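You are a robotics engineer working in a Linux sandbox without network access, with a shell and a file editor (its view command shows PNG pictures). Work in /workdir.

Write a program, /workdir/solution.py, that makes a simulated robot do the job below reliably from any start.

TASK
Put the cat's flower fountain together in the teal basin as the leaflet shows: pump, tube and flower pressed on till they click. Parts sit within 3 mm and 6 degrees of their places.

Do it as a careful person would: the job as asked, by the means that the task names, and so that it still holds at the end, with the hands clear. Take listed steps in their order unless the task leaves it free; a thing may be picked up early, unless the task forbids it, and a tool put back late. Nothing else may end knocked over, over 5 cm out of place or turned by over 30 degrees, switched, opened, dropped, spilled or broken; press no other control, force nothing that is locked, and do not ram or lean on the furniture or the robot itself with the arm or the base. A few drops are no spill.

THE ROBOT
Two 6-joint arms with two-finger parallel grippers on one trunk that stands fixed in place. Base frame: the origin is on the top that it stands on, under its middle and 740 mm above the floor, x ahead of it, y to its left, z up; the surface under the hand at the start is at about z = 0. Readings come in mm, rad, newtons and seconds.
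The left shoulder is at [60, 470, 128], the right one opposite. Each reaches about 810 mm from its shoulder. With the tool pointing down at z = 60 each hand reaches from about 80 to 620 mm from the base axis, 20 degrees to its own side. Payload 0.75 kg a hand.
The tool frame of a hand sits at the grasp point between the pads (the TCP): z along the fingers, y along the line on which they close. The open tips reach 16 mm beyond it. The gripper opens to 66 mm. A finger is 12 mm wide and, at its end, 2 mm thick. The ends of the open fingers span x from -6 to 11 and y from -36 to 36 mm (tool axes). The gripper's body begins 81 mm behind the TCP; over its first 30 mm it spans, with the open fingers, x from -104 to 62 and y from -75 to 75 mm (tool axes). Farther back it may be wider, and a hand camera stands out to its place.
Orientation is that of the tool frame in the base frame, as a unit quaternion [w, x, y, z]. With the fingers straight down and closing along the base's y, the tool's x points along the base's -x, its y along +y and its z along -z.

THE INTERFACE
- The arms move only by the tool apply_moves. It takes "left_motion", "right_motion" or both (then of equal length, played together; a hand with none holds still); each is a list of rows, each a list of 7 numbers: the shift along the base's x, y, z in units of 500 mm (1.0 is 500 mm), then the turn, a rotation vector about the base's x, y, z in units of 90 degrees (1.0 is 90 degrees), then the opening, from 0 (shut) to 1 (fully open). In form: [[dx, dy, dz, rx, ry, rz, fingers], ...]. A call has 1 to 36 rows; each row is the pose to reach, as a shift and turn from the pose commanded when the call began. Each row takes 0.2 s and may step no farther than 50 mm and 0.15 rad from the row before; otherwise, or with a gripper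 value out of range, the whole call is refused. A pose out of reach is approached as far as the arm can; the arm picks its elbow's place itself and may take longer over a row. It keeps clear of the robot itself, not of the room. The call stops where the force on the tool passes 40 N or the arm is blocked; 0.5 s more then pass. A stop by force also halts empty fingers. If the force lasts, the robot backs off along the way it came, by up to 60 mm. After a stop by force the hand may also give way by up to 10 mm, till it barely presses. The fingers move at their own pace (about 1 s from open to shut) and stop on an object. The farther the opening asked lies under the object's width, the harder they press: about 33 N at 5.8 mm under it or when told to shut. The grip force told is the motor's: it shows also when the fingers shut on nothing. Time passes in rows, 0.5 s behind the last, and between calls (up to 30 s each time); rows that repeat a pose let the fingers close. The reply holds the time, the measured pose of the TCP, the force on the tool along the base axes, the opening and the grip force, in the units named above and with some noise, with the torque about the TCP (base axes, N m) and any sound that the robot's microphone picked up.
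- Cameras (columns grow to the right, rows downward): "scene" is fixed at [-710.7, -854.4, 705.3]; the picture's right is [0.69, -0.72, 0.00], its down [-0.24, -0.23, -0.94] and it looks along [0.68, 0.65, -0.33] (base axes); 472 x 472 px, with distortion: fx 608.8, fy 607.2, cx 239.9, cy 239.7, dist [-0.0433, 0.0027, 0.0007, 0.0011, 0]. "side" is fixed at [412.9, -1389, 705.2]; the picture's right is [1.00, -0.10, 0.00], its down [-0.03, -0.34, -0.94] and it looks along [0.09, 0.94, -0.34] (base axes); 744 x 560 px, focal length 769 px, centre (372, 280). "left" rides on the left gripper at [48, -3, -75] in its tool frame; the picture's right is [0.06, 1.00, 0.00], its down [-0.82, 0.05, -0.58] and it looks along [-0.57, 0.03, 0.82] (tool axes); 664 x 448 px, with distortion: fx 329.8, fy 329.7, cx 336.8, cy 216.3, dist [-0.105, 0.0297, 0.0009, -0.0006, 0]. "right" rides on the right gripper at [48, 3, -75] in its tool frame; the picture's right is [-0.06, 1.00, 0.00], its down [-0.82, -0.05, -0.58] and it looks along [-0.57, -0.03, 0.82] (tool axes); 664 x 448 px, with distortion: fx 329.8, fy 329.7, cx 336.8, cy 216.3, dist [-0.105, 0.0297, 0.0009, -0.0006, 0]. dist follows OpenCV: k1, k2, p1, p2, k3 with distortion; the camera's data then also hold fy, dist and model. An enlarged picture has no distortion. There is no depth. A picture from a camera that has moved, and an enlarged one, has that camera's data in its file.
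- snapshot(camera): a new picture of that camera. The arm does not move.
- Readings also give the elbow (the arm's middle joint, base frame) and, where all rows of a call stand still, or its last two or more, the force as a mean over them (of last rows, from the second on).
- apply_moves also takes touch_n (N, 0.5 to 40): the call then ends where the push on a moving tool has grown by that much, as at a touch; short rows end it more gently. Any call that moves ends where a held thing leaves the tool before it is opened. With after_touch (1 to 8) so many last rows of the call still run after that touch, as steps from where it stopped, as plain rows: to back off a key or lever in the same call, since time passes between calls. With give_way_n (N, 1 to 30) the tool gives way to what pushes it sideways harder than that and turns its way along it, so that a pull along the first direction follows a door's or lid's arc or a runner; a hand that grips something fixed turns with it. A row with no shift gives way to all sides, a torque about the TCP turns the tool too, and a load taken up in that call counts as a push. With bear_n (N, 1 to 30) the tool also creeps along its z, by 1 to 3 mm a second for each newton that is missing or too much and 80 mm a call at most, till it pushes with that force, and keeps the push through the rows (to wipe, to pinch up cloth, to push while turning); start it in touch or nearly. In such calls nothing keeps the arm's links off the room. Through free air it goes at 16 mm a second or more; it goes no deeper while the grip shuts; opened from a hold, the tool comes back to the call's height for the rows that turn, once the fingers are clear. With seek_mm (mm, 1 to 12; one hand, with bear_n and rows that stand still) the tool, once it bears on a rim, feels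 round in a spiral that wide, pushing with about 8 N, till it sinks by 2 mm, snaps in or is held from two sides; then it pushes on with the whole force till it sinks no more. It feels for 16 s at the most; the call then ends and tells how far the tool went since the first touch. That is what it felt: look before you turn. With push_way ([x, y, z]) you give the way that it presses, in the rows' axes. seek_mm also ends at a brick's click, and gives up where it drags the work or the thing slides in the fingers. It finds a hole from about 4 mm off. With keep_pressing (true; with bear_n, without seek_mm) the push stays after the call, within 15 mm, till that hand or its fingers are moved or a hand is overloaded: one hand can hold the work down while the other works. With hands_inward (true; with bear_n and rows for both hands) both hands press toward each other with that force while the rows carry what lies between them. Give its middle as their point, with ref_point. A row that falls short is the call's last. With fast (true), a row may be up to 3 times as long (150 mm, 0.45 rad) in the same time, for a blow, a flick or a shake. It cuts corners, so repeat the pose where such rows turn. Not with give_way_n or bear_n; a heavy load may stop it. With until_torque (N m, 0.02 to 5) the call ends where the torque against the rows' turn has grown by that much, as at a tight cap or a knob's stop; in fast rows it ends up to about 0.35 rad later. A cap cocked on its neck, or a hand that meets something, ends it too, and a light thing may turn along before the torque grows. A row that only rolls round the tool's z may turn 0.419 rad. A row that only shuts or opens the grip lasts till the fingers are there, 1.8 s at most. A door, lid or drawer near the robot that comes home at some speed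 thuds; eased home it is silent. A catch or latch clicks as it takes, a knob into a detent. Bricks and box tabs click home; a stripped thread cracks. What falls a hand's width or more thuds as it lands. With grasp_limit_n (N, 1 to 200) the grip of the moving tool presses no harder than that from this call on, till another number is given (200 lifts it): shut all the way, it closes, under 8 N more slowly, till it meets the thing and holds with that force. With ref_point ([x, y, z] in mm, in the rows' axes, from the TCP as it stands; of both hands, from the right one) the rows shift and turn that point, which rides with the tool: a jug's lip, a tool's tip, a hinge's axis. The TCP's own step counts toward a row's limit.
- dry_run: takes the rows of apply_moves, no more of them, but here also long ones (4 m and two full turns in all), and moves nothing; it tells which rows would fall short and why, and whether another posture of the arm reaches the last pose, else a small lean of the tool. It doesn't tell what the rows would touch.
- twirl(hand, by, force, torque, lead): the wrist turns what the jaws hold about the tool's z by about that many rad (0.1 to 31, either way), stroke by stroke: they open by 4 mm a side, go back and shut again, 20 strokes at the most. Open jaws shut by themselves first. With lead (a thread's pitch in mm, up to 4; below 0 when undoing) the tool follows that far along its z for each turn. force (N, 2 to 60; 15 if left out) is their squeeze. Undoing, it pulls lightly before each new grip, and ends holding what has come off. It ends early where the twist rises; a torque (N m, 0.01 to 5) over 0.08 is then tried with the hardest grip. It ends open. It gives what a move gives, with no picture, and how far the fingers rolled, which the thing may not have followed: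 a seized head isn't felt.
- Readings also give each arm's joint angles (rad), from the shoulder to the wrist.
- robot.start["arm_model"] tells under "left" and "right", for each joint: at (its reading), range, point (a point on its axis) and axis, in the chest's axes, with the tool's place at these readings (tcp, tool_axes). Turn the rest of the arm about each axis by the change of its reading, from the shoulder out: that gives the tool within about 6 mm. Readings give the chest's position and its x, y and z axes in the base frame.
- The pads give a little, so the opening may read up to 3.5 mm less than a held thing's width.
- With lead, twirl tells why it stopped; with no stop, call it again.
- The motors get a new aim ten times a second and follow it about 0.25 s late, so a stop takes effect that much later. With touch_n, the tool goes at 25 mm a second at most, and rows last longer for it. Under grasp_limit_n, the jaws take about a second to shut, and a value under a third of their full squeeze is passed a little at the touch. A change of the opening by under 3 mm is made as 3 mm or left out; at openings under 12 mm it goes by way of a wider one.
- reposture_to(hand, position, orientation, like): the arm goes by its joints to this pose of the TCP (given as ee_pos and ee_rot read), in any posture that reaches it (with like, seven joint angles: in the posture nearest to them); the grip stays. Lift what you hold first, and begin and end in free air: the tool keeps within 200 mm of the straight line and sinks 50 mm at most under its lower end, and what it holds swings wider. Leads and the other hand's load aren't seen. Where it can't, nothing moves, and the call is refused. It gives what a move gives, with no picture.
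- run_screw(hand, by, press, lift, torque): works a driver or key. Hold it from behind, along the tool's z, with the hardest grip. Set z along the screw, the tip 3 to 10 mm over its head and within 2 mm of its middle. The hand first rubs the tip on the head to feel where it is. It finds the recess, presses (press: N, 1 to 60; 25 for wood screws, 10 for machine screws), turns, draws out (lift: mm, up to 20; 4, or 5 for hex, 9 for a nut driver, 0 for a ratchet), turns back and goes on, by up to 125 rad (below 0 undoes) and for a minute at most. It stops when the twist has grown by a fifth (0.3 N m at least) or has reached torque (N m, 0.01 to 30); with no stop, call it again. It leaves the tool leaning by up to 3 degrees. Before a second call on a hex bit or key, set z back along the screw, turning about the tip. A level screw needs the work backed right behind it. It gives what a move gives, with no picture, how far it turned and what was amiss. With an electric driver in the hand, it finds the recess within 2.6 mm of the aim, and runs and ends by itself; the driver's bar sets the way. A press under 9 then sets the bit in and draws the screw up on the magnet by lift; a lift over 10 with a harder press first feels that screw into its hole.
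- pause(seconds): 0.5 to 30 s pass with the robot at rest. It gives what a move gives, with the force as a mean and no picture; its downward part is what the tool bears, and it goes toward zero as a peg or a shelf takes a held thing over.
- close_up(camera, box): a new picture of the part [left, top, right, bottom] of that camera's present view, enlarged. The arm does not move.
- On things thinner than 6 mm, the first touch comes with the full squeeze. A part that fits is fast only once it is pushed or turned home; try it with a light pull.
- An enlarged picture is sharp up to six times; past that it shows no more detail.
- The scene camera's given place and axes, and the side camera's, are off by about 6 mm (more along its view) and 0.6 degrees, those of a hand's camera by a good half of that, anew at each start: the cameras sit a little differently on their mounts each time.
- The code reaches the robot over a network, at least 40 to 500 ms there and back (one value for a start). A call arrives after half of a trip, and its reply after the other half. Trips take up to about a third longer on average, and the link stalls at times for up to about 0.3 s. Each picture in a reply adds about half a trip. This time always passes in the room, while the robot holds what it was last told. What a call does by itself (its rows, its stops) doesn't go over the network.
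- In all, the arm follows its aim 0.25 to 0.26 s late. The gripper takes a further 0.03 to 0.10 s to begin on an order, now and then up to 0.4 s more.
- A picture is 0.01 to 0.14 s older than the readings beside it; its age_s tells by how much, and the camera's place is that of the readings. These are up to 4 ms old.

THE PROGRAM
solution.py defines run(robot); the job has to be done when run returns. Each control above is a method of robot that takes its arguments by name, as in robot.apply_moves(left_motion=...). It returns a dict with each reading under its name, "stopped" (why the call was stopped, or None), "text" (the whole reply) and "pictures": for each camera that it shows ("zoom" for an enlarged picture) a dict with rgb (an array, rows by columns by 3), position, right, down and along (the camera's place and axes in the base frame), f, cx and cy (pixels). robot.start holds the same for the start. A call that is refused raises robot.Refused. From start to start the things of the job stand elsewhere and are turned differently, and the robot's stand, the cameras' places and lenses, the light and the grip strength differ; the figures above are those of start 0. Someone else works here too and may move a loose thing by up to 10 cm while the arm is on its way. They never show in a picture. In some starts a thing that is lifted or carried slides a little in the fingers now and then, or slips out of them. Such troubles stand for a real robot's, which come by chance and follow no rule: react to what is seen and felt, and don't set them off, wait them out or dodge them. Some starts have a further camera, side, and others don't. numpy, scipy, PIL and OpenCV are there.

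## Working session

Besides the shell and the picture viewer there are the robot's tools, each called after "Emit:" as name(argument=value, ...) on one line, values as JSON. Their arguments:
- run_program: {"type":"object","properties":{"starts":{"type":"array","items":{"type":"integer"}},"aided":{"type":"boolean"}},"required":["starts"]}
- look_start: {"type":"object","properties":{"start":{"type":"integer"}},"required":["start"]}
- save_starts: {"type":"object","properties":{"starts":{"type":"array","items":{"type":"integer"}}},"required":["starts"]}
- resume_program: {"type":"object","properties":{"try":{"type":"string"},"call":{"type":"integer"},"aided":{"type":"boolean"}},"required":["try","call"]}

Start 0 reads:
time_s: 0.0
left_ee_pos: [327.2, 132.9, 228.2]
left_ee_rot: [-0.007, 0.003, 1.0, 0.008]
left_contact_force: [0.3, -0.3, -0.6]
left_torque: [0.04, 0.0, -0.04]
left_width: 65.9
left_finger_force: 0.1
left_joint angles: [0.901, 0.264, 0.0, 1.222, 0.002, 1.679, 0.894]
left_elbow: [143.9, 364.0, 401.8]
right_ee_pos: [322.3, -142.6, 228.5]
right_ee_rot: [-0.007, -0.004, 1.0, -0.008]
right_contact_force: [-0.3, 0.5, 0.4]
right_torque: [-0.01, 0.0, -0.01]
right_width: 65.9
right_finger_force: 0.1
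right_joint angles: [0.894, 0.222, 0.0, 1.279, 0.002, 1.66, 0.885]
right_elbow: [138.1, -373.0, 408.1]
chest position: [-0.1, 0.1, 127.9]
chest axes: [[1.0, 0.0, 0.0], [0.0, 1.0, 0.0], [0.0, 0.0, 1.0]]
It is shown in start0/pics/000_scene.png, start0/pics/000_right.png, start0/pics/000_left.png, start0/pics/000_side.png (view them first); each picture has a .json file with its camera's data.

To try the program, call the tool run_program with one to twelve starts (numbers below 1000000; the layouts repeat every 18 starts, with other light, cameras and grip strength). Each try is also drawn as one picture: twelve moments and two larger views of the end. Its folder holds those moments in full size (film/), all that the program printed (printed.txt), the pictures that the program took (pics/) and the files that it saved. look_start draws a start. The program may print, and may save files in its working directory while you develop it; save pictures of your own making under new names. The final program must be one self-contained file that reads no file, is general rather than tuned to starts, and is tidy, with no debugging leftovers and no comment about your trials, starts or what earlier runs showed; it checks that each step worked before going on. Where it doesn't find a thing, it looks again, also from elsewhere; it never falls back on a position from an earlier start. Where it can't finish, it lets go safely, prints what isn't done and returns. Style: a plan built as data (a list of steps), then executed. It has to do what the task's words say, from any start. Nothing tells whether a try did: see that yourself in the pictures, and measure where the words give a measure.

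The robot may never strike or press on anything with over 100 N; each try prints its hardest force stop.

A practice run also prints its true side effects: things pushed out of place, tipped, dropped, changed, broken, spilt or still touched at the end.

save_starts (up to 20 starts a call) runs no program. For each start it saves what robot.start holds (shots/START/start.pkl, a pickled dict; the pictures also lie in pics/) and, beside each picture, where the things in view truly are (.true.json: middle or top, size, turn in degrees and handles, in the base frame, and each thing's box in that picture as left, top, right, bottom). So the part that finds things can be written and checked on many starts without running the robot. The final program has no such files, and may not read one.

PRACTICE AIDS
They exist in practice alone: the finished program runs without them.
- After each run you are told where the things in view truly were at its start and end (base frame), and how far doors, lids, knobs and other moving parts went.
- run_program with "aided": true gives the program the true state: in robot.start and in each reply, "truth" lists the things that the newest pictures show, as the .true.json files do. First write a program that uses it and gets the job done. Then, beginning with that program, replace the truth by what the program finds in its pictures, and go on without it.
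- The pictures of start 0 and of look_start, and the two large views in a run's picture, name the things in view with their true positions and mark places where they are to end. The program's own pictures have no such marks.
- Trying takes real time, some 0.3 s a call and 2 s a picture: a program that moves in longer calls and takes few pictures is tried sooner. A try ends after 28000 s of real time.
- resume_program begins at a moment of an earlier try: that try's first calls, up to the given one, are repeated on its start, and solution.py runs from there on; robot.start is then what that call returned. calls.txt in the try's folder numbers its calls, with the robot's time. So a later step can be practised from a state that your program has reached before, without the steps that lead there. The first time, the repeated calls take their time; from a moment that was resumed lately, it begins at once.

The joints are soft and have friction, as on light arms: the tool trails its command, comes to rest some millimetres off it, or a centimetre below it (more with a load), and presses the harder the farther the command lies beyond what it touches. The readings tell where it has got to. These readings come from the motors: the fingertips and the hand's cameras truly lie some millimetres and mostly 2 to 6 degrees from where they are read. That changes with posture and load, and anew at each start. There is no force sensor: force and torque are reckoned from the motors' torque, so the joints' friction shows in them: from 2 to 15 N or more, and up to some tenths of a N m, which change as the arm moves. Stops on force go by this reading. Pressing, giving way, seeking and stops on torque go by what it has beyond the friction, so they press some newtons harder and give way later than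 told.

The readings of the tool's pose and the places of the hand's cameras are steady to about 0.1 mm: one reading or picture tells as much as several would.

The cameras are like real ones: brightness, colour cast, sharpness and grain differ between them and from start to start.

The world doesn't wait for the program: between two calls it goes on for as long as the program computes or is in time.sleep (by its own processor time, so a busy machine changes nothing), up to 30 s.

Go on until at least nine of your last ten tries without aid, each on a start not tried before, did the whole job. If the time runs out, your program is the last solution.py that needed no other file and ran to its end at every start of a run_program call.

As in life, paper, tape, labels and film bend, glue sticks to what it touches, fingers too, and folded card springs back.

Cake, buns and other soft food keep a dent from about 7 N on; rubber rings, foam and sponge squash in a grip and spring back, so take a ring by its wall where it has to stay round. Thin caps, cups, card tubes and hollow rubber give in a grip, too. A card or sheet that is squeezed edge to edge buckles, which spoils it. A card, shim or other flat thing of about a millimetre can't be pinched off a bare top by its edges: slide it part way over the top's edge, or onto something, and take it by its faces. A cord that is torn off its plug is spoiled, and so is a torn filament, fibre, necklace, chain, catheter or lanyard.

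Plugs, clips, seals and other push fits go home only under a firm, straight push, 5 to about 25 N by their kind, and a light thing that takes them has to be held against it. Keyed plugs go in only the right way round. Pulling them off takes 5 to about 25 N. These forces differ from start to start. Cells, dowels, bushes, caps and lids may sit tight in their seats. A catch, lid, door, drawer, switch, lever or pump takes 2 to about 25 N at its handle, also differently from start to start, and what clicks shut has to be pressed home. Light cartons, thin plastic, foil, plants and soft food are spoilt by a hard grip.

```bash
cd /workdir; ls -laR . | head -50; for f in start0/pics/*.json; do echo $f; cat $f; echo; done; nproc; free -g; python3 -c "import numpy, scipy, cv2, sys; print(numpy.__version__, scipy.__version__, cv2.__version__, sys.version)"
```

```text
.:
total 16
drwxr-xr-x  4 agent agent 4096 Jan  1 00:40 .
drwxr-xr-x 22 root  root  4096 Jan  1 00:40 ..
drwxr-xr-x  2 agent agent 4096 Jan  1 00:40 pics
drwxr-xr-x  3 agent agent 4096 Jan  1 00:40 start0

./pics:
total 8
drwxr-xr-x 2 agent agent 4096 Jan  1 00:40 .
drwxr-xr-x 4 agent agent 4096 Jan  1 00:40 ..

./start0:
total 12
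drwxr-xr-x 3 agent agent 4096 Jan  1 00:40 .
drwxr-xr-x 4 agent agent 4096 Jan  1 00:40 ..
drwxr-xr-x 2 agent agent 4096 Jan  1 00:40 pics

./start0/pics:
total 1768
drwxr-xr-x 2 agent agent   4096 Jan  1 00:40 .
drwxr-xr-x 3 agent agent   4096 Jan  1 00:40 ..
-rw-r--r-- 1 agent agent    271 Jan  1  1970 000_left.json
-rw-r--r-- 1 agent agent 333012 Jan  1  1970 000_left.png
-rw-r--r-- 1 agent agent    275 Jan  1  1970 000_right.json
-rw-r--r-- 1 agent agent 405930 Jan  1  1970 000_right.png
-rw-r--r-- 1 agent agent    275 Jan  1  1970 000_scene.json
-rw-r--r-- 1 agent agent 381914 Jan  1  1970 000_scene.png
-rw-r--r-- 1 agent agent    196 Jan  1  1970 000_side.json
-rw-r--r-- 1 agent agent 654787 Jan  1  1970 000_side.png
start0/pics/000_left.json
{"position": [280.4, 129.4, 303.4], "right": [-0.0549, 0.9984, 0.015], "down": [0.8249, 0.0369, 0.564], "along": [0.5625, 0.0434, -0.8256], "f": 329.8, "cx": 336.8, "cy": 216.3, "fy": 329.7, "dist": [-0.105, 0.0297, 0.0009, -0.0006, 0], "model": "radial", "age_s": 0.017}
start0/pics/000_right.json
{"position": [275.9, -139.6, 303.2], "right": [0.0498, 0.9986, -0.0172], "down": [0.8251, -0.0314, 0.5641], "along": [0.5628, -0.0423, -0.8255], "f": 329.8, "cx": 336.8, "cy": 216.3, "fy": 329.7, "dist": [-0.105, 0.0297, 0.0009, -0.0006, 0], "model": "radial", "age_s": 0.04}
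start0/pics/000_scene.json
{"position": [-710.7, -854.4, 705.3], "right": [0.6891, -0.7246, 0.0], "down": [-0.2395, -0.2277, -0.9438], "along": [0.6839, 0.6504, -0.3304], "f": 608.8, "cx": 239.9, "cy": 239.7, "fy": 607.2, "dist": [-0.0433, 0.0027, 0.0007, 0.0011, 0], "model": "radial", "age_s": 0.086}
start0/pics/000_side.json
{"position": [412.9, -1389.0, 705.2], "right": [0.9955, -0.095, 0.0], "down": [-0.0326, -0.3411, -0.9395], "along": [0.0893, 0.9352, -0.3426], "f": 769.3, "cx": 372.0, "cy": 280.0, "age_s": 0.086}
2
               total        used        free      shared  buff/cache   available
Mem:               3           0           3           0           0           3
Swap:              0           0           0
2.3.5 1.16.1 4.12.0 3.13.15 (main, Aug  5 2026, 12:25:43) [GCC 15.3.0]
```

View /workdir/start0/pics/000_scene.png

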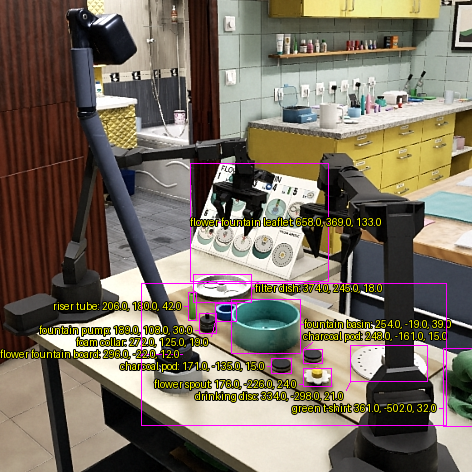

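View /workdir/start0/pics/000_right.png

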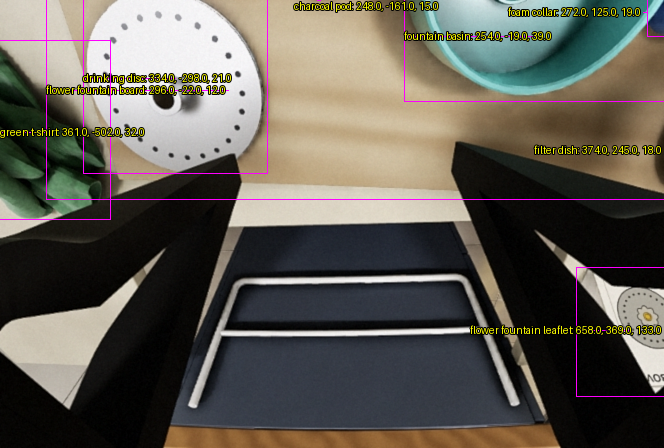

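View /workdir/start0/pics/000_left.png

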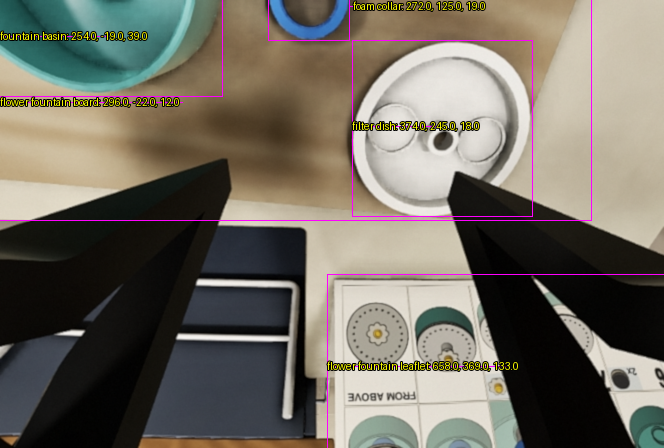

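View /workdir/start0/pics/000_side.png

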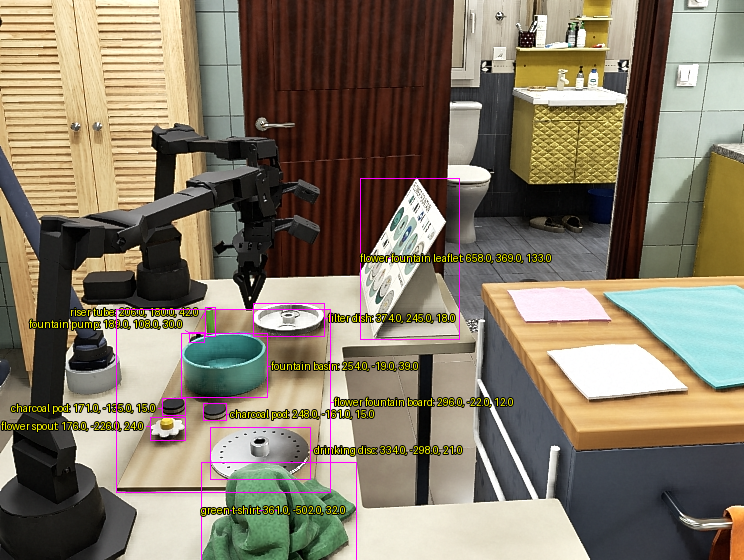

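Emit:
save_starts(starts=[0,1,2,3,4,5,6,7,8,9,10,11,12,13,14,15,16,17])

```text
shots/0: start.pkl, pics/000_scene.true.json, pics/000_right.true.json, pics/000_left.true.json, pics/000_side.true.json
shots/1: start.pkl, pics/000_scene.true.json, pics/000_right.true.json, pics/000_left.true.json, pics/000_side.true.json
shots/2: start.pkl, pics/000_scene.true.json, pics/000_right.true.json, pics/000_left.true.json, pics/000_side.true.json
shots/3: start.pkl, pics/000_scene.true.json, pics/000_right.true.json, pics/000_left.true.json, pics/000_side.true.json
shots/4: start.pkl, pics/000_scene.true.json, pics/000_right.true.json, pics/000_left.true.json, pics/000_side.true.json
shots/5: start.pkl, pics/000_scene.true.json, pics/000_right.true.json, pics/000_left.true.json, pics/000_side.true.json
shots/6: start.pkl, pics/000_scene.true.json, pics/000_right.true.json, pics/000_left.true.json, pics/000_side.true.json
shots/7: start.pkl, pics/000_scene.true.json, pics/000_right.true.json, pics/000_left.true.json, pics/000_side.true.json
shots/8: start.pkl, pics/000_scene.true.json, pics/000_right.true.json, pics/000_left.true.json, pics/000_side.true.json
shots/9: start.pkl, pics/000_scene.true.json, pics/000_right.true.json, pics/000_left.true.json, pics/000_side.true.json
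shots/10: start.pkl, pics/000_scene.true.json, pics/000_right.true.json, pics/000_left.true.json, pics/000_side.true.json
shots/11: start.pkl, pics/000_scene.true.json, pics/000_right.true.json, pics/000_left.true.json, pics/000_side.true.json
shots/12: start.pkl, pics/000_scene.true.json, pics/000_right.true.json, pics/000_left.true.json, pics/000_side.true.json
shots/13: start.pkl, pics/000_scene.true.json, pics/000_right.true.json, pics/000_left.true.json, pics/000_side.true.json
shots/14: start.pkl, pics/000_scene.true.json, pics/000_right.true.json, pics/000_left.true.json, pics/000_side.true.json
shots/15: start.pkl, pics/000_scene.true.json, pics/000_right.true.json, pics/000_left.true.json, pics/000_side.true.json
shots/16: start.pkl, pics/000_scene.true.json, pics/000_right.true.json, pics/000_left.true.json, pics/000_side.true.json
shots/17: start.pkl, pics/000_scene.true.json, pics/000_right.true.json, pics/000_left.true.json, pics/000_side.true.json
```

```bash
cd /workdir; ls; ls shots/0 shots/0/pics; cat shots/0/pics/*scene.true.json
```

```text
pics
shots
start0
shots/0:
pics
start.pkl

shots/0/pics:
000_left.json
000_left.png
000_left.true.json
000_right.json
000_right.png
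000_right.true.json
000_scene.json
000_scene.png
000_scene.true.json
000_side.json
000_side.png
000_side.true.json
{"time_s": 0.0, "things": [{"name": "fountain basin", "centre": [254.0, -19.0, 39.0], "size": [160.0, 160.0, 62.0], "yaw": -94.0, "tilt": 0, "foot_top_z": [8.0, 70.0], "box": [231, 299, 300, 353]}, {"name": "foam collar", "centre": [272.0, 125.0, 19.0], "size": [56.0, 56.0, 22.0], "yaw": -94.0, "tilt": 0, "foot_top_z": [8.0, 30.0], "box": [215, 303, 236, 321]}, {"name": "filter dish", "centre": [374.0, 245.0, 18.0], "size": [160.0, 160.0, 20.0], "yaw": -94.0, "tilt": 0, "foot_top_z": [8.0, 28.0], "box": [193, 274, 251, 302]}, {"name": "charcoal pod", "centre": [171.0, -135.0, 15.0], "size": [40.0, 40.0, 14.0], "yaw": -94.0, "tilt": 0, "foot_top_z": [8.0, 22.0], "box": [271, 358, 291, 373]}, {"name": "charcoal pod", "centre": [248.0, -161.0, 15.0], "size": [40.0, 40.0, 14.0], "yaw": -94.0, "tilt": 0, "foot_top_z": [8.0, 22.0], "box": [303, 349, 322, 363]}, {"name": "drinking disc", "centre": [334.0, -298.0, 21.0], "size": [160.0, 160.0, 26.0], "yaw": -94.0, "tilt": 0, "foot_top_z": [8.0, 34.0], "box": [350, 345, 427, 381]}, {"name": "fountain pump", "centre": [189.0, 108.0, 30.0], "size": [38.0, 38.0, 44.0], "yaw": -94.0, "tilt": 0, "foot_top_z": [8.0, 52.0], "box": [199, 313, 216, 333]}, {"name": "riser tube", "centre": [206.0, 180.0, 42.0], "size": [17.0, 17.0, 68.0], "yaw": -94.0, "tilt": 0, "foot_top_z": [8.0, 76.0], "box": [188, 292, 196, 320]}, {"name": "flower spout", "centre": [176.0, -226.0, 24.0], "size": [54.0, 54.0, 32.0], "yaw": -94.0, "tilt": 0, "foot_top_z": [8.0, 40.0], "box": [303, 368, 331, 386]}, {"name": "flower fountain board", "centre": [296.0, -22.0, 12.0], "size": [716.0, 300.0, 24.0], "yaw": -94.0, "tilt": 0, "foot_top_z": [0.0, 24.0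], "box": [141, 283, 446, 425]}, {"name": "green t-shirt", "centre": [361.0, -502.0, 32.0], "corners": [[405.0, -403.0, 2.0], [261.0, -573.0, 4.0], [310.0, -603.0, 4.0], [478.0, -455.0, 8.0]], "top_z": 111.0, "own_corners": [[365.0, -581.0, 1.0], [357.0, -509.0, 1.0], [459.0, -453.0, 1.0], [284.0, -557.0, 1.0]], "lies_open": 0.2, "neck": [383.0, -418.0, 5.0], "box": [443, 348, 484, 426]}, {"name": "flower fountain leaflet", "centre": [658.0, 369.0, 133.0], "size": [420.0, 193.0, 265.0], "yaw": -90.0, "tilt": 0, "foot_top_z": [0.0, 265.0], "box": [190, 163, 328, 281]}]}
```

```bash
cd /workdir; cat > show_truth.py <<'E'
import json,glob,pickle,sys
for s in range(18):
    th={}
    for f in sorted(glob.glob(f'shots/{s}/pics/*.true.json')):
        for t in json.load(open(f))['things']:
            th[(t['name'],tuple(t['centre']))]=t
    st=pickle.load(open(f'shots/{s}/start.pkl','rb'))
    print('==',s,list(st['pictures']), st['left_ee_pos'],st['right_ee_pos'], st['chest position'] if 'chest position' in st else '')
    for k,t in sorted(th.items()):
        print('   ',t['name'],t['centre'],t.get('size'),t.get('yaw'),t.get('tilt'),t.get('foot_top_z'))
E
python3 show_truth.py; python3 -c "
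import pickle
st=pickle.load(open('shots/0/start.pkl','rb'))
for k,v in st.items():
    if k=='pictures':
        for c,p in v.items(): print(c,{a:(b if a!='rgb' else b.shape) for a,b in p.items()})
    else: print(k,repr(v))
"
```

```text
== 0 ['scene', 'right', 'left', 'side'] [327.2, 132.9, 228.2] [322.3, -142.6, 228.5] [-0.1, 0.1, 127.9]
    charcoal pod [171.0, -135.0, 15.0] [40.0, 40.0, 14.0] -94.0 0 [8.0, 22.0]
    charcoal pod [248.0, -161.0, 15.0] [40.0, 40.0, 14.0] -94.0 0 [8.0, 22.0]
    drinking disc [334.0, -298.0, 21.0] [160.0, 160.0, 26.0] -94.0 0 [8.0, 34.0]
    filter dish [374.0, 245.0, 18.0] [160.0, 160.0, 20.0] -94.0 0 [8.0, 28.0]
    flower fountain board [296.0, -22.0, 12.0] [716.0, 300.0, 24.0] -94.0 0 [0.0, 24.0]
    flower fountain leaflet [658.0, 369.0, 133.0] [420.0, 193.0, 265.0] -90.0 0 [0.0, 265.0]
    flower spout [176.0, -226.0, 24.0] [54.0, 54.0, 32.0] -94.0 0 [8.0, 40.0]
    foam collar [272.0, 125.0, 19.0] [56.0, 56.0, 22.0] -94.0 0 [8.0, 30.0]
    fountain basin [254.0, -19.0, 39.0] [160.0, 160.0, 62.0] -94.0 0 [8.0, 70.0]
    fountain pump [189.0, 108.0, 30.0] [38.0, 38.0, 44.0] -94.0 0 [8.0, 52.0]
    green t-shirt [361.0, -502.0, 32.0] None None None None
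    riser tube [206.0, 180.0, 42.0] [17.0, 17.0, 68.0] -94.0 0 [8.0, 76.0]
== 1 ['scene', 'right', 'left', 'side'] [309.5, 170.2, 228.6] [332.7, -113.2, 227.6] [-0.2, 0.0, 128.1]
    charcoal pod [147.0, -111.0, 15.0] [40.0, 40.0, 14.0] -88.0 0 [8.0, 22.0]
    charcoal pod [225.0, -129.0, 15.0] [40.0, 40.0, 14.0] -88.0 0 [8.0, 22.0]
    drinking disc [325.0, -256.0, 21.0] [160.0, 160.0, 26.0] -88.0 0 [8.0, 34.0]
    filter base [316.0, 120.0, -141.0] [364.0, 124.0, 62.0] -90.0 0 [-172.0, -110.0]
    filter dish [310.0, 288.0, 18.0] [160.0, 160.0, 20.0] -88.0 0 [8.0, 28.0]
    filter housing [368.0, 392.0, -110.0] [56.0, 56.0, 123.0] -90.0 0 [-172.0, -49.0]
    flower fountain board [259.0, 14.0, 12.0] [716.0, 300.0, 24.0] -88.0 0 [0.0, 24.0]
    flower fountain leaflet [558.0, 402.0, 133.0] [420.0, 193.0, 265.0] -89.0 0 [0.0, 265.0]
    flower spout [160.0, -201.0, 24.0] [54.0, 54.0, 32.0] -88.0 0 [8.0, 40.0]
    foam collar [220.0, 158.0, 19.0] [56.0, 56.0, 22.0] -88.0 0 [8.0, 30.0]
    fountain basin [217.0, 13.0, 39.0] [160.0, 160.0, 62.0] -88.0 0 [8.0, 70.0]
    fountain pump [140.0, 133.0, 30.0] [38.0, 38.0, 44.0] -88.0 0 [8.0, 52.0]
    green t-shirt [311.0, -452.0, 32.0] None None None None
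    resin cartridge [372.0, -155.0, -142.0] [41.0, 41.0, 60.0] -90.0 0 [-172.0, -112.0]
    riser tube [149.0, 206.0, 42.0] [17.0, 17.0, 68.0] -88.0 0 [8.0, 76.0]
    water purifier board [260.0, 120.0, -168.0] [860.0, 330.0, 24.0] -90.0 0 [-180.0, -156.0]
== 2 ['scene', 'right', 'left', 'side'] [343.2, 239.0, 264.2] [350.4, -35.2, 226.6] [0.1, 0.2, 128.1]
    charcoal pod [152.0, -60.0, 15.0] [40.0, 40.0, 14.0] -95.0 0 [8.0, 22.0]
    charcoal pod [227.0, -88.0, 15.0] [40.0, 40.0, 14.0] -95.0 0 [8.0, 22.0]
    drinking disc [311.0, -226.0, 21.0] [160.0, 160.0, 26.0] -95.0 0 [8.0, 34.0]
    filter dish [361.0, 316.0, 18.0] [160.0, 160.0, 20.0] -95.0 0 [8.0, 28.0]
    flower fountain board [278.0, 50.0, 12.0] [716.0, 300.0, 24.0] -95.0 0 [0.0, 24.0]
    flower fountain leaflet [589.0, 416.0, 133.0] [420.0, 193.0, 265.0] -93.0 0 [0.0, 265.0]
    flower spout [154.0, -151.0, 24.0] [54.0, 54.0, 32.0] -95.0 0 [8.0, 40.0]
    foam collar [257.0, 198.0, 19.0] [56.0, 56.0, 22.0] -95.0 0 [8.0, 30.0]
    fountain basin [236.0, 54.0, 39.0] [160.0, 160.0, 62.0] -95.0 0 [8.0, 70.0]
    fountain pump [174.0, 182.0, 30.0] [38.0, 38.0, 44.0] -95.0 0 [8.0, 52.0]
    riser tube [192.0, 254.0, 42.0] [17.0, 17.0, 68.0] -95.0 0 [8.0, 76.0]
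== 3 ['scene', 'right', 'left', 'side'] [341.5, 86.9, 227.3] [305.7, -177.4, 292.7] [-0.1, 0.2, 128.0]
    charcoal pod [202.0, -156.0, 15.0] [40.0, 40.0, 14.0] -89.0 0 [8.0, 22.0]
    charcoal pod [280.0, -175.0, 15.0] [40.0, 40.0, 14.0] -89.0 0 [8.0, 22.0]
    drinking disc [379.0, -303.0, 21.0] [160.0, 160.0, 26.0] -89.0 0 [8.0, 34.0]
    filter dish [370.0, 241.0, 18.0] [160.0, 160.0, 20.0] -89.0 0 [8.0, 28.0]
    flower fountain board [316.0, -32.0, 12.0] [716.0, 300.0, 24.0] -89.0 0 [0.0, 24.0]
    flower fountain leaflet [662.0, 367.0, 133.0] [420.0, 193.0, 265.0] -91.0 0 [0.0, 265.0]
    flower spout [215.0, -246.0, 24.0] [54.0, 54.0, 32.0] -89.0 0 [8.0, 40.0]
    foam collar [279.0, 112.0, 19.0] [56.0, 56.0, 22.0] -89.0 0 [8.0, 30.0]
    fountain basin [274.0, -33.0, 39.0] [160.0, 160.0, 62.0] -89.0 0 [8.0, 70.0]
    fountain pump [198.0, 88.0, 30.0] [38.0, 38.0, 44.0] -89.0 0 [8.0, 52.0]
    green t-shirt [361.0, -502.0, 32.0] None None None None
    riser tube [208.0, 161.0, 42.0] [17.0, 17.0, 68.0] -89.0 0 [8.0, 76.0]
    water purifier board [310.0, 70.0, -168.0] [860.0, 330.0, 24.0] -90.0 0 [-180.0, -156.0]
== 4 ['scene', 'right', 'left', 'side'] [315.9, 159.4, 228.9] [341.3, -84.7, 227.7] [-0.2, -0.2, 127.9]
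    charcoal pod [182.0, -96.0, 15.0] [40.0, 40.0, 14.0] -96.0 0 [8.0, 22.0]
    charcoal pod [258.0, -124.0, 15.0] [40.0, 40.0, 14.0] -96.0 0 [8.0, 22.0]
    drinking disc [339.0, -264.0, 21.0] [160.0, 160.0, 26.0] -96.0 0 [8.0, 34.0]
    filter dish [398.0, 277.0, 18.0] [160.0, 160.0, 20.0] -96.0 0 [8.0, 28.0]
    flower fountain board [311.0, 13.0, 12.0] [716.0, 300.0, 24.0] -96.0 0 [0.0, 24.0]
    flower fountain leaflet [651.0, 365.0, 133.0] [420.0, 193.0, 265.0] -87.0 0 [0.0, 265.0]
    flower spout [183.0, -187.0, 24.0] [54.0, 54.0, 32.0] -96.0 0 [8.0, 40.0]
    foam collar [292.0, 161.0, 19.0] [56.0, 56.0, 22.0] -96.0 0 [8.0, 30.0]
    fountain basin [269.0, 17.0, 39.0] [160.0, 160.0, 62.0] -96.0 0 [8.0, 70.0]
    fountain pump [209.0, 147.0, 30.0] [38.0, 38.0, 44.0] -96.0 0 [8.0, 52.0]
    riser tube [228.0, 218.0, 42.0] [17.0, 17.0, 68.0] -96.0 0 [8.0, 76.0]
== 5 ['scene', 'right', 'left', 'side'] [319.9, 150.0, 228.4] [325.7, -134.2, 227.9] [0.1, -0.2, 128.1]
    charcoal pod [183.0, -96.0, 15.0] [40.0, 40.0, 14.0] -97.0 0 [8.0, 22.0]
    charcoal pod [259.0, -125.0, 15.0] [40.0, 40.0, 14.0] -97.0 0 [8.0, 22.0]
    drinking disc [339.0, -265.0, 21.0] [160.0, 160.0, 26.0] -97.0 0 [8.0, 34.0]
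    filter dish [401.0, 276.0, 18.0] [160.0, 160.0, 20.0] -97.0 0 [8.0, 28.0]
    flower fountain board [312.0, 12.0, 12.0] [716.0, 300.0, 24.0] -97.0 0 [0.0, 24.0]
    flower fountain leaflet [635.0, 360.0, 133.0] [420.0, 193.0, 265.0] -86.0 0 [0.0, 265.0]
    flower spout [184.0, -186.0, 24.0] [54.0, 54.0, 32.0] -97.0 0 [8.0, 40.0]
    foam collar [294.0, 160.0, 19.0] [56.0, 56.0, 22.0] -97.0 0 [8.0, 30.0]
    fountain basin [271.0, 17.0, 39.0] [160.0, 160.0, 62.0] -97.0 0 [8.0, 70.0]
    fountain pump [211.0, 147.0, 30.0] [38.0, 38.0, 44.0] -97.0 0 [8.0, 52.0]
    green t-shirt [361.0, -502.0, 32.0] None None None None
    riser tube [230.0, 218.0, 42.0] [17.0, 17.0, 68.0] -97.0 0 [8.0, 76.0]
== 6 ['scene', 'right', 'left', 'side'] [304.5, 180.9, 287.2] [336.8, -101.0, 227.9] [0.2, 0.1, 128.2]
    charcoal pod [151.0, -108.0, 15.0] [40.0, 40.0, 14.0] -91.0 0 [8.0, 22.0]
    charcoal pod [229.0, -129.0, 15.0] [40.0, 40.0, 14.0] -91.0 0 [8.0, 22.0]
    drinking disc [323.0, -260.0, 21.0] [160.0, 160.0, 26.0] -91.0 0 [8.0, 34.0]
    filter dish [329.0, 284.0, 18.0] [160.0, 160.0, 20.0] -91.0 0 [8.0, 28.0]
    flower fountain board [268.0, 13.0, 12.0] [716.0, 300.0, 24.0] -91.0 0 [0.0, 24.0]
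    flower fountain leaflet [578.0, 410.0, 133.0] [420.0, 193.0, 265.0] -88.0 0 [0.0, 265.0]
    flower spout [161.0, -198.0, 24.0] [54.0, 54.0, 32.0] -91.0 0 [8.0, 40.0]
    foam collar [235.0, 158.0, 19.0] [56.0, 56.0, 22.0] -91.0 0 [8.0, 30.0]
    fountain basin [226.0, 13.0, 39.0] [160.0, 160.0, 62.0] -91.0 0 [8.0, 70.0]
    fountain pump [153.0, 136.0, 30.0] [38.0, 38.0, 44.0] -91.0 0 [8.0, 52.0]
    green t-shirt [311.0, -452.0, 32.0] None None None None
    riser tube [165.0, 209.0, 42.0] [17.0, 17.0, 68.0] -91.0 0 [8.0, 76.0]
== 7 ['scene', 'right', 'left', 'side'] [354.7, 222.0, 229.1] [340.8, -86.4, 227.6] [-0.2, 0.1, 128.0]
    charcoal pod [174.0, -94.0, 15.0] [40.0, 40.0, 14.0] -99.0 0 [8.0, 22.0]
    charcoal pod [248.0, -127.0, 15.0] [40.0, 40.0, 14.0] -99.0 0 [8.0, 22.0]
    drinking disc [321.0, -271.0, 21.0] [160.0, 160.0, 26.0] -99.0 0 [8.0, 34.0]
    filter base [366.0, 70.0, -141.0] [364.0, 124.0, 62.0] -90.0 0 [-172.0, -110.0]
    filter dish [411.0, 266.0, 18.0] [160.0, 160.0, 20.0] -99.0 0 [8.0, 28.0]
    filter housing [418.0, 342.0, -110.0] [56.0, 56.0, 123.0] -90.0 0 [-172.0, -49.0]
    flower fountain board [309.0, 7.0, 12.0] [716.0, 300.0, 24.0] -99.0 0 [0.0, 24.0]
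    flower fountain leaflet [648.0, 366.0, 133.0] [420.0, 193.0, 265.0] -91.0 0 [0.0, 265.0]
    flower spout [170.0, -185.0, 24.0] [54.0, 54.0, 32.0] -99.0 0 [8.0, 40.0]
    foam collar [298.0, 156.0, 19.0] [56.0, 56.0, 22.0] -99.0 0 [8.0, 30.0]
    fountain basin [267.0, 14.0, 39.0] [160.0, 160.0, 62.0] -99.0 0 [8.0, 70.0]
    fountain pump [214.0, 147.0, 30.0] [38.0, 38.0, 44.0] -99.0 0 [8.0, 52.0]
    resin cartridge [422.0, -205.0, -142.0] [41.0, 41.0, 60.0] -90.0 0 [-172.0, -112.0]
    riser tube [237.0, 217.0, 42.0] [17.0, 17.0, 68.0] -99.0 0 [8.0, 76.0]
    water purifier board [310.0, 70.0, -168.0] [860.0, 330.0, 24.0] -90.0 0 [-180.0, -156.0]
== 8 ['scene', 'right', 'left', 'side'] [331.4, 123.5, 267.7] [318.7, -150.7, 229.0] [-0.1, -0.1, 128.1]
    charcoal pod [190.0, -147.0, 15.0] [40.0, 40.0, 14.0] -90.0 0 [8.0, 22.0]
    charcoal pod [268.0, -167.0, 15.0] [40.0, 40.0, 14.0] -90.0 0 [8.0, 22.0]
    drinking disc [364.0, -297.0, 21.0] [160.0, 160.0, 26.0] -90.0 0 [8.0, 34.0]
    filter dish [366.0, 247.0, 18.0] [160.0, 160.0, 20.0] -90.0 0 [8.0, 28.0]
    flower fountain board [307.0, -25.0, 12.0] [716.0, 300.0, 24.0] -90.0 0 [0.0, 24.0]
    flower fountain leaflet [666.0, 364.0, 133.0] [420.0, 193.0, 265.0] -91.0 0 [0.0, 265.0]
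    flower spout [201.0, -237.0, 24.0] [54.0, 54.0, 32.0] -90.0 0 [8.0, 40.0]
    foam collar [272.0, 120.0, 19.0] [56.0, 56.0, 22.0] -90.0 0 [8.0, 30.0]
    fountain basin [265.0, -25.0, 39.0] [160.0, 160.0, 62.0] -90.0 0 [8.0, 70.0]
    fountain pump [191.0, 97.0, 30.0] [38.0, 38.0, 44.0] -90.0 0 [8.0, 52.0]
    green t-shirt [361.0, -502.0, 32.0] None None None None
    riser tube [202.0, 170.0, 42.0] [17.0, 17.0, 68.0] -90.0 0 [8.0, 76.0]
== 9 ['scene', 'right', 'left', 'side'] [306.0, 178.6, 268.1] [327.0, -131.0, 228.1] [-0.0, -0.1, 128.1]
    charcoal pod [199.0, -109.0, 15.0] [40.0, 40.0, 14.0] -89.0 0 [8.0, 22.0]
    charcoal pod [277.0, -127.0, 15.0] [40.0, 40.0, 14.0] -89.0 0 [8.0, 22.0]
    drinking disc [376.0, -255.0, 21.0] [160.0, 160.0, 26.0] -89.0 0 [8.0, 34.0]
    filter base [366.0, 70.0, -141.0] [364.0, 124.0, 62.0] -90.0 0 [-172.0, -110.0]
    filter dish [363.0, 289.0, 18.0] [160.0, 160.0, 20.0] -89.0 0 [8.0, 28.0]
    flower fountain board [312.0, 16.0, 12.0] [716.0, 300.0, 24.0] -89.0 0 [0.0, 24.0]
    flower fountain leaflet [663.0, 366.0, 133.0] [420.0, 193.0, 265.0] -88.0 0 [0.0, 265.0]
    flower spout [212.0, -199.0, 24.0] [54.0, 54.0, 32.0] -89.0 0 [8.0, 40.0]
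    foam collar [273.0, 160.0, 19.0] [56.0, 56.0, 22.0] -89.0 0 [8.0, 30.0]
    fountain basin [270.0, 15.0, 39.0] [160.0, 160.0, 62.0] -89.0 0 [8.0, 70.0]
    fountain pump [193.0, 135.0, 30.0] [38.0, 38.0, 44.0] -89.0 0 [8.0, 52.0]
    green t-shirt [361.0, -502.0, 32.0] None None None None
    resin cartridge [422.0, -205.0, -142.0] [41.0, 41.0, 60.0] -90.0 0 [-172.0, -112.0]
    riser tube [202.0, 208.0, 42.0] [17.0, 17.0, 68.0] -89.0 0 [8.0, 76.0]
== 10 ['scene', 'right', 'left', 'side'] [318.1, 154.0, 228.7] [324.6, -137.4, 228.0] [-0.0, 0.1, 127.9]
    charcoal pod [190.0, -120.0, 15.0] [40.0, 40.0, 14.0] -84.0 0 [8.0, 22.0]
    charcoal pod [269.0, -132.0, 15.0] [40.0, 40.0, 14.0] -84.0 0 [8.0, 22.0]
    drinking disc [377.0, -252.0, 21.0] [160.0, 160.0, 26.0] -84.0 0 [8.0, 34.0]
    filter dish [325.0, 289.0, 18.0] [160.0, 160.0, 20.0] -84.0 0 [8.0, 28.0]
    flower fountain board [293.0, 13.0, 12.0] [716.0, 300.0, 24.0] -84.0 0 [0.0, 24.0]
    flower fountain leaflet [630.0, 361.0, 133.0] [420.0, 193.0, 265.0] -85.0 0 [0.0, 265.0]
    flower spout [209.0, -208.0, 24.0] [54.0, 54.0, 32.0] -84.0 0 [8.0, 40.0]
    foam collar [244.0, 154.0, 19.0] [56.0, 56.0, 22.0] -84.0 0 [8.0, 30.0]
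    fountain basin [251.0, 9.0, 39.0] [160.0, 160.0, 62.0] -84.0 0 [8.0, 70.0]
    fountain pump [166.0, 123.0, 30.0] [38.0, 38.0, 44.0] -84.0 0 [8.0, 52.0]
    green t-shirt [361.0, -502.0, 32.0] None None None None
    riser tube [170.0, 197.0, 42.0] [17.0, 17.0, 68.0] -84.0 0 [8.0, 76.0]
== 11 ['scene', 'right', 'left', 'side'] [301.1, 186.0, 289.0] [338.6, -94.3, 227.7] [0.0, 0.1, 128.0]
    charcoal pod [199.0, -105.0, 15.0] [40.0, 40.0, 14.0] -86.0 0 [8.0, 22.0]
    charcoal pod [278.0, -120.0, 15.0] [40.0, 40.0, 14.0] -86.0 0 [8.0, 22.0]
    drinking disc [382.0, -244.0, 21.0] [160.0, 160.0, 26.0] -86.0 0 [8.0, 34.0]
    filter base [366.0, 70.0, -141.0] [364.0, 124.0, 62.0] -90.0 0 [-172.0, -110.0]
    filter dish [347.0, 299.0, 18.0] [160.0, 160.0, 20.0] -86.0 0 [8.0, 28.0]
    filter housing [418.0, 342.0, -110.0] [56.0, 56.0, 123.0] -90.0 0 [-172.0, -49.0]
    flower fountain board [307.0, 24.0, 12.0] [716.0, 300.0, 24.0] -86.0 0 [0.0, 24.0]
    flower fountain leaflet [662.0, 357.0, 133.0] [420.0, 193.0, 265.0] -89.0 0 [0.0, 265.0]
    flower spout [215.0, -194.0, 24.0] [54.0, 54.0, 32.0] -86.0 0 [8.0, 40.0]
    foam collar [263.0, 167.0, 19.0] [56.0, 56.0, 22.0] -86.0 0 [8.0, 30.0]
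    fountain basin [265.0, 22.0, 39.0] [160.0, 160.0, 62.0] -86.0 0 [8.0, 70.0]
    fountain pump [183.0, 139.0, 30.0] [38.0, 38.0, 44.0] -86.0 0 [8.0, 52.0]
    resin cartridge [422.0, -205.0, -142.0] [41.0, 41.0, 60.0] -90.0 0 [-172.0, -112.0]
    riser tube [190.0, 212.0, 42.0] [17.0, 17.0, 68.0] -86.0 0 [8.0, 76.0]
    water purifier board [310.0, 70.0, -168.0] [860.0, 330.0, 24.0] -90.0 0 [-180.0, -156.0]
== 12 ['scene', 'right', 'left', 'side'] [328.9, 128.8, 228.1] [314.7, -159.4, 228.8] [0.1, 0.0, 128.2]
    charcoal pod [201.0, -137.0, 15.0] [40.0, 40.0, 14.0] -88.0 0 [8.0, 22.0]
    charcoal pod [280.0, -155.0, 15.0] [40.0, 40.0, 14.0] -88.0 0 [8.0, 22.0]
    drinking disc [381.0, -281.0, 21.0] [160.0, 160.0, 26.0] -88.0 0 [8.0, 34.0]
    filter base [366.0, 70.0, -141.0] [364.0, 124.0, 62.0] -90.0 0 [-172.0, -110.0]
    filter dish [361.0, 263.0, 18.0] [160.0, 160.0, 20.0] -88.0 0 [8.0, 28.0]
    flower fountain board [313.0, -11.0, 12.0] [716.0, 300.0, 24.0] -88.0 0 [0.0, 24.0]
    flower fountain leaflet [659.0, 361.0, 133.0] [420.0, 193.0, 265.0] -90.0 0 [0.0, 265.0]
    flower spout [216.0, -227.0, 24.0] [54.0, 54.0, 32.0] -88.0 0 [8.0, 40.0]
    foam collar [273.0, 132.0, 19.0] [56.0, 56.0, 22.0] -88.0 0 [8.0, 30.0]
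    fountain basin [271.0, -13.0, 39.0] [160.0, 160.0, 62.0] -88.0 0 [8.0, 70.0]
    fountain pump [193.0, 107.0, 30.0] [38.0, 38.0, 44.0] -88.0 0 [8.0, 52.0]
    green t-shirt [361.0, -502.0, 32.0] None None None None
    resin cartridge [422.0, -205.0, -142.0] [41.0, 41.0, 60.0] -90.0 0 [-172.0, -112.0]
    riser tube [201.0, 180.0, 42.0] [17.0, 17.0, 68.0] -88.0 0 [8.0, 76.0]
    water purifier board [310.0, 70.0, -168.0] [860.0, 330.0, 24.0] -90.0 0 [-180.0, -156.0]
== 13 ['scene', 'right', 'left', 'side'] [313.6, 163.3, 228.8] [276.8, -78.6, 259.7] [0.0, -0.1, 128.0]
    charcoal pod [189.0, -115.0, 15.0] [40.0, 40.0, 14.0] -89.0 0 [8.0, 22.0]
    charcoal pod [268.0, -133.0, 15.0] [40.0, 40.0, 14.0] -89.0 0 [8.0, 22.0]
    drinking disc [367.0, -261.0, 21.0] [160.0, 160.0, 26.0] -89.0 0 [8.0, 34.0]
    filter base [366.0, 70.0, -141.0] [364.0, 124.0, 62.0] -90.0 0 [-172.0, -110.0]
    filter dish [354.0, 283.0, 18.0] [160.0, 160.0, 20.0] -89.0 0 [8.0, 28.0]
    filter housing [418.0, 342.0, -110.0] [56.0, 56.0, 123.0] -90.0 0 [-172.0, -49.0]
    flower fountain board [302.0, 10.0, 12.0] [716.0, 300.0, 24.0] -89.0 0 [0.0, 24.0]
    flower fountain leaflet [654.0, 366.0, 133.0] [420.0, 193.0, 265.0] -90.0 0 [0.0, 265.0]
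    flower spout [203.0, -205.0, 24.0] [54.0, 54.0, 32.0] -89.0 0 [8.0, 40.0]
    foam collar [264.0, 154.0, 19.0] [56.0, 56.0, 22.0] -89.0 0 [8.0, 30.0]
    fountain basin [260.0, 9.0, 39.0] [160.0, 160.0, 62.0] -89.0 0 [8.0, 70.0]
    fountain pump [184.0, 129.0, 30.0] [38.0, 38.0, 44.0] -89.0 0 [8.0, 52.0]
    resin cartridge [422.0, -205.0, -142.0] [41.0, 41.0, 60.0] -90.0 0 [-172.0, -112.0]
    riser tube [193.0, 202.0, 42.0] [17.0, 17.0, 68.0] -89.0 0 [8.0, 76.0]
    water purifier board [310.0, 70.0, -168.0] [860.0, 330.0, 24.0] -90.0 0 [-180.0, -156.0]
== 14 ['scene', 'right', 'left', 'side'] [355.0, 220.0, 228.6] [275.2, -83.9, 279.0] [0.0, -0.1, 128.0]
    charcoal pod [175.0, -112.0, 15.0] [40.0, 40.0, 14.0] -90.0 0 [8.0, 22.0]
    charcoal pod [253.0, -132.0, 15.0] [40.0, 40.0, 14.0] -90.0 0 [8.0, 22.0]
    drinking disc [349.0, -262.0, 21.0] [160.0, 160.0, 26.0] -90.0 0 [8.0, 34.0]
    filter base [366.0, 70.0, -141.0] [364.0, 124.0, 62.0] -90.0 0 [-172.0, -110.0]
    filter dish [348.0, 282.0, 18.0] [160.0, 160.0, 20.0] -90.0 0 [8.0, 28.0]
    flower fountain board [290.0, 10.0, 12.0] [716.0, 300.0, 24.0] -90.0 0 [0.0, 24.0]
    flower fountain leaflet [644.0, 367.0, 133.0] [420.0, 193.0, 265.0] -88.0 0 [0.0, 265.0]
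    flower spout [186.0, -202.0, 24.0] [54.0, 54.0, 32.0] -90.0 0 [8.0, 40.0]
    foam collar [255.0, 155.0, 19.0] [56.0, 56.0, 22.0] -90.0 0 [8.0, 30.0]
    fountain basin [248.0, 10.0, 39.0] [160.0, 160.0, 62.0] -90.0 0 [8.0, 70.0]
    fountain pump [174.0, 132.0, 30.0] [38.0, 38.0, 44.0] -90.0 0 [8.0, 52.0]
    riser tube [185.0, 205.0, 42.0] [17.0, 17.0, 68.0] -90.0 0 [8.0, 76.0]
    water purifier board [310.0, 70.0, -168.0] [860.0, 330.0, 24.0] -90.0 0 [-180.0, -156.0]
== 15 ['scene', 'right', 'left', 'side'] [363.1, 206.6, 228.5] [336.7, -99.9, 227.7] [-0.1, -0.0, 128.1]
    charcoal pod [184.0, -107.0, 15.0] [40.0, 40.0, 14.0] -91.0 0 [8.0, 22.0]
    charcoal pod [262.0, -128.0, 15.0] [40.0, 40.0, 14.0] -91.0 0 [8.0, 22.0]
    drinking disc [356.0, -260.0, 21.0] [160.0, 160.0, 26.0] -91.0 0 [8.0, 34.0]
    filter dish [365.0, 284.0, 18.0] [160.0, 160.0, 20.0] -91.0 0 [8.0, 28.0]
    flower fountain board [302.0, 13.0, 12.0] [716.0, 300.0, 24.0] -91.0 0 [0.0, 24.0]
    flower fountain leaflet [662.0, 356.0, 133.0] [420.0, 193.0, 265.0] -92.0 0 [0.0, 265.0]
    flower spout [194.0, -197.0, 24.0] [54.0, 54.0, 32.0] -91.0 0 [8.0, 40.0]
    foam collar [270.0, 158.0, 19.0] [56.0, 56.0, 22.0] -91.0 0 [8.0, 30.0]
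    fountain basin [260.0, 14.0, 39.0] [160.0, 160.0, 62.0] -91.0 0 [8.0, 70.0]
    fountain pump [189.0, 137.0, 30.0] [38.0, 38.0, 44.0] -91.0 0 [8.0, 52.0]
    green t-shirt [361.0, -502.0, 32.0] None None None None
    resin cartridge [422.0, -205.0, -142.0] [41.0, 41.0, 60.0] -90.0 0 [-172.0, -112.0]
    riser tube [201.0, 210.0, 42.0] [17.0, 17.0, 68.0] -91.0 0 [8.0, 76.0]
    water purifier board [310.0, 70.0, -168.0] [860.0, 330.0, 24.0] -90.0 0 [-180.0, -156.0]
== 16 ['scene', 'right', 'left', 'side'] [299.6, 189.1, 250.9] [350.1, -35.6, 229.2] [-0.2, -0.1, 128.0]
    charcoal pod [123.0, -71.0, 15.0] [40.0, 40.0, 14.0] -97.0 0 [8.0, 22.0]
    charcoal pod [198.0, -100.0, 15.0] [40.0, 40.0, 14.0] -97.0 0 [8.0, 22.0]
    drinking disc [277.0, -241.0, 21.0] [160.0, 160.0, 26.0] -97.0 0 [8.0, 34.0]
    filter dish [345.0, 299.0, 18.0] [160.0, 160.0, 20.0] -97.0 0 [8.0, 28.0]
    flower fountain board [254.0, 36.0, 12.0] [716.0, 300.0, 24.0] -97.0 0 [0.0, 24.0]
    flower fountain leaflet [602.0, 409.0, 133.0] [420.0, 193.0, 265.0] -94.0 0 [0.0, 265.0]
    flower spout [123.0, -161.0, 24.0] [54.0, 54.0, 32.0] -97.0 0 [8.0, 40.0]
    foam collar [237.0, 184.0, 19.0] [56.0, 56.0, 22.0] -97.0 0 [8.0, 30.0]
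    fountain basin [212.0, 41.0, 39.0] [160.0, 160.0, 62.0] -97.0 0 [8.0, 70.0]
    fountain pump [153.0, 172.0, 30.0] [38.0, 38.0, 44.0] -97.0 0 [8.0, 52.0]
    riser tube [173.0, 243.0, 42.0] [17.0, 17.0, 68.0] -97.0 0 [8.0, 76.0]
== 17 ['scene', 'right', 'left', 'side'] [325.0, 264.1, 256.6] [343.9, -71.9, 226.7] [-0.1, -0.2, 128.1]
    charcoal pod [148.0, -69.0, 15.0] [40.0, 40.0, 14.0] -94.0 0 [8.0, 22.0]
    charcoal pod [224.0, -95.0, 15.0] [40.0, 40.0, 14.0] -94.0 0 [8.0, 22.0]
    drinking disc [310.0, -232.0, 21.0] [160.0, 160.0, 26.0] -94.0 0 [8.0, 34.0]
    filter dish [351.0, 311.0, 18.0] [160.0, 160.0, 20.0] -94.0 0 [8.0, 28.0]
    flower fountain board [273.0, 44.0, 12.0] [716.0, 300.0, 24.0] -94.0 0 [0.0, 24.0]
    flower fountain leaflet [583.0, 418.0, 133.0] [420.0, 193.0, 265.0] -92.0 0 [0.0, 265.0]
    flower spout [152.0, -159.0, 24.0] [54.0, 54.0, 32.0] -94.0 0 [8.0, 40.0]
    foam collar [249.0, 191.0, 19.0] [56.0, 56.0, 22.0] -94.0 0 [8.0, 30.0]
    fountain basin [231.0, 47.0, 39.0] [160.0, 160.0, 62.0] -94.0 0 [8.0, 70.0]
    fountain pump [166.0, 175.0, 30.0] [38.0, 38.0, 44.0] -94.0 0 [8.0, 52.0]
    green t-shirt [311.0, -452.0, 32.0] None None None None
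    riser tube [183.0, 247.0, 42.0] [17.0, 17.0, 68.0] -94.0 0 [8.0, 76.0]
stopped None
text 'time_s: 0.0\nleft_ee_pos: [327.2, 132.9, 228.2]\nleft_ee_rot: [-0.007, 0.003, 1.0, 0.008]\nleft_contact_force: [0.3, -0.3, -0.6]\nleft_torque: [0.04, 0.0, -0.04]\nleft_width: 65.9\nleft_finger_force: 0.1\nleft_joint angles: [0.901, 0.264, 0.0, 1.222, 0.002, 1.679, 0.894]\nleft_elbow: [143.9, 364.0, 401.8]\nright_ee_pos: [322.3, -142.6, 228.5]\nright_ee_rot: [-0.007, -0.004, 1.0, -0.008]\nright_contact_force: [-0.3, 0.5, 0.4]\nright_torque: [-0.01, 0.0, -0.01]\nright_width: 65.9\nright_finger_force: 0.1\nright_joint angles: [0.894, 0.222, 0.0, 1.279, 0.002, 1.66, 0.885]\nright_elbow: [138.1, -373.0, 408.1]\nchest position: [-0.1, 0.1, 127.9]\nchest axes: [[1.0, 0.0, 0.0], [0.0, 1.0, 0.0], [0.0, 0.0, 1.0]]'
time_s 0.0
left_ee_pos [327.2, 132.9, 228.2]
left_ee_rot [-0.007, 0.003, 1.0, 0.008]
left_contact_force [0.3, -0.3, -0.6]
left_torque [0.04, 0.0, -0.04]
left_width 65.9
left_finger_force 0.1
left_joint angles [0.901, 0.264, 0.0, 1.222, 0.002, 1.679, 0.894]
left_elbow [143.9, 364.0, 401.8]
right_ee_pos [322.3, -142.6, 228.5]
right_ee_rot [-0.007, -0.004, 1.0, -0.008]
right_contact_force [-0.3, 0.5, 0.4]
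right_torque [-0.01, 0.0, -0.01]
right_width 65.9
right_finger_force 0.1
right_joint angles [0.894, 0.222, 0.0, 1.279, 0.002, 1.66, 0.885]
right_elbow [138.1, -373.0, 408.1]
chest position [-0.1, 0.1, 127.9]
chest axes [[1.0, 0.0, 0.0], [0.0, 1.0, 0.0], [0.0, 0.0, 1.0]]
scene {'position': array([-710.7, -854.4,  705.3]), 'right': array([ 0.6891, -0.7246,  0.    ]), 'down': array([-0.2395, -0.2277, -0.9438]), 'along': array([ 0.6839,  0.6504, -0.3304]), 'f': 608.8, 'cx': 239.9, 'cy': 239.7, 'fy': 607.2, 'dist': array([-0.0433,  0.0027,  0.0007,  0.0011,  0.    ]), 'model': 'radial', 'age_s': 0.086, 'rgb': (472, 472, 3)}
right {'position': array([ 275.9, -139.6,  303.2]), 'right': array([ 0.0498,  0.9986, -0.0172]), 'down': array([ 0.8251, -0.0314,  0.5641]), 'along': array([ 0.5628, -0.0423, -0.8255]), 'f': 329.8, 'cx': 336.8, 'cy': 216.3, 'fy': 329.7, 'dist': array([-0.105 ,  0.0297,  0.0009, -0.0006,  0.    ]), 'model': 'radial', 'age_s': 0.04, 'rgb': (448, 664, 3)}
left {'position': array([280.4, 129.4, 303.4]), 'right': array([-0.0549,  0.9984,  0.015 ]), 'down': array([0.8249, 0.0369, 0.564 ]), 'along': array([ 0.5625,  0.0434, -0.8256]), 'f': 329.8, 'cx': 336.8, 'cy': 216.3, 'fy': 329.7, 'dist': array([-0.105 ,  0.0297,  0.0009, -0.0006,  0.    ]), 'model': 'radial', 'age_s': 0.017, 'rgb': (448, 664, 3)}
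side {'position': array([  412.9, -1389. ,   705.2]), 'right': array([ 0.9955, -0.095 ,  0.    ]), 'down': array([-0.0326, -0.3411, -0.9395]), 'along': array([ 0.0893,  0.9352, -0.3426]), 'f': 769.3, 'cx': 372.0, 'cy': 280.0, 'age_s': 0.086, 'rgb': (560, 744, 3)}
arm_model {'left': {'at': [0.89972, 0.26302, 0.0, 1.22208, 0.0014, 1.67813, 0.89396], 'range': [[-3.05433, 3.05433], [-1.81514, 1.22173], [0.0, 0.0], [0.03491, 3.10669], [-3.05433, 3.05433], [-1.8326, 2.19911], [-3.05433, 3.05433]], 'point': [[60.0, 470.0, -48.0], [60.0, 470.0, 0.0], [60.0, 470.0, 0.0], [144.2, 363.9, 274.2], [268.1, 207.8, 291.4], [330.1, 129.8, 299.9], [328.6, 131.5, 195.2]], 'axis': [[0.0, 0.0, -1.0], [0.7832, 0.6218, 0.0], [0.0, 0.0, 0.0], [0.7832, 0.6218, 0.0], [-0.6195, 0.7803, -0.0856], [0.7833, 0.6217, -0.0013], [0.0145, -0.0161, 0.9998]], 'slides': [False, False, False, False, False, False, False], 'tcp': [327.3, 133.0, 100.2], 'tool_axes': [[-0.9999, 0.005, 0.0138], [0.0052, 0.9999, 0.016], [-0.0137, 0.0161, -0.9998]]}, 'right': {'at': [0.89448, 0.22218, 0.0, 1.27985, 0.00192, 1.66033, 0.88453], 'range': [[-3.05433, 3.05433], [-1.81514, 1.22173], [0.0, 0.0], [0.03491, 3.10669], [-3.05433, 3.05433], [-1.8326, 2.19911], [-3.05433, 3.05433]], 'point': [[60.0, -470.0, -48.0], [60.0, -470.0, 0.0], [60.0, -470.0, 0.0], [137.7, -373.1, 279.5], [262.6, -217.5, 293.3], [325.1, -139.7, 300.1], [323.6, -141.3, 195.4]], 'axis': [[0.0, 0.0, 1.0], [-0.7799, 0.6259, 0.0], [0.0, 0.0, 0.0], [-0.7799, 0.6259, 0.0], [0.6245, 0.778, 0.0687], [-0.7799, 0.6258, 0.0019], [-0.0145, -0.015, -0.9998]], 'slides': [False, False, False, False, False, False, False], 'tcp': [322.3, -142.7, 100.4], 'tool_axes': [[-0.9999, -0.0092, 0.0139], [-0.0094, 0.9998, -0.0148], [-0.0137, -0.015, -0.9998]]}}
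```

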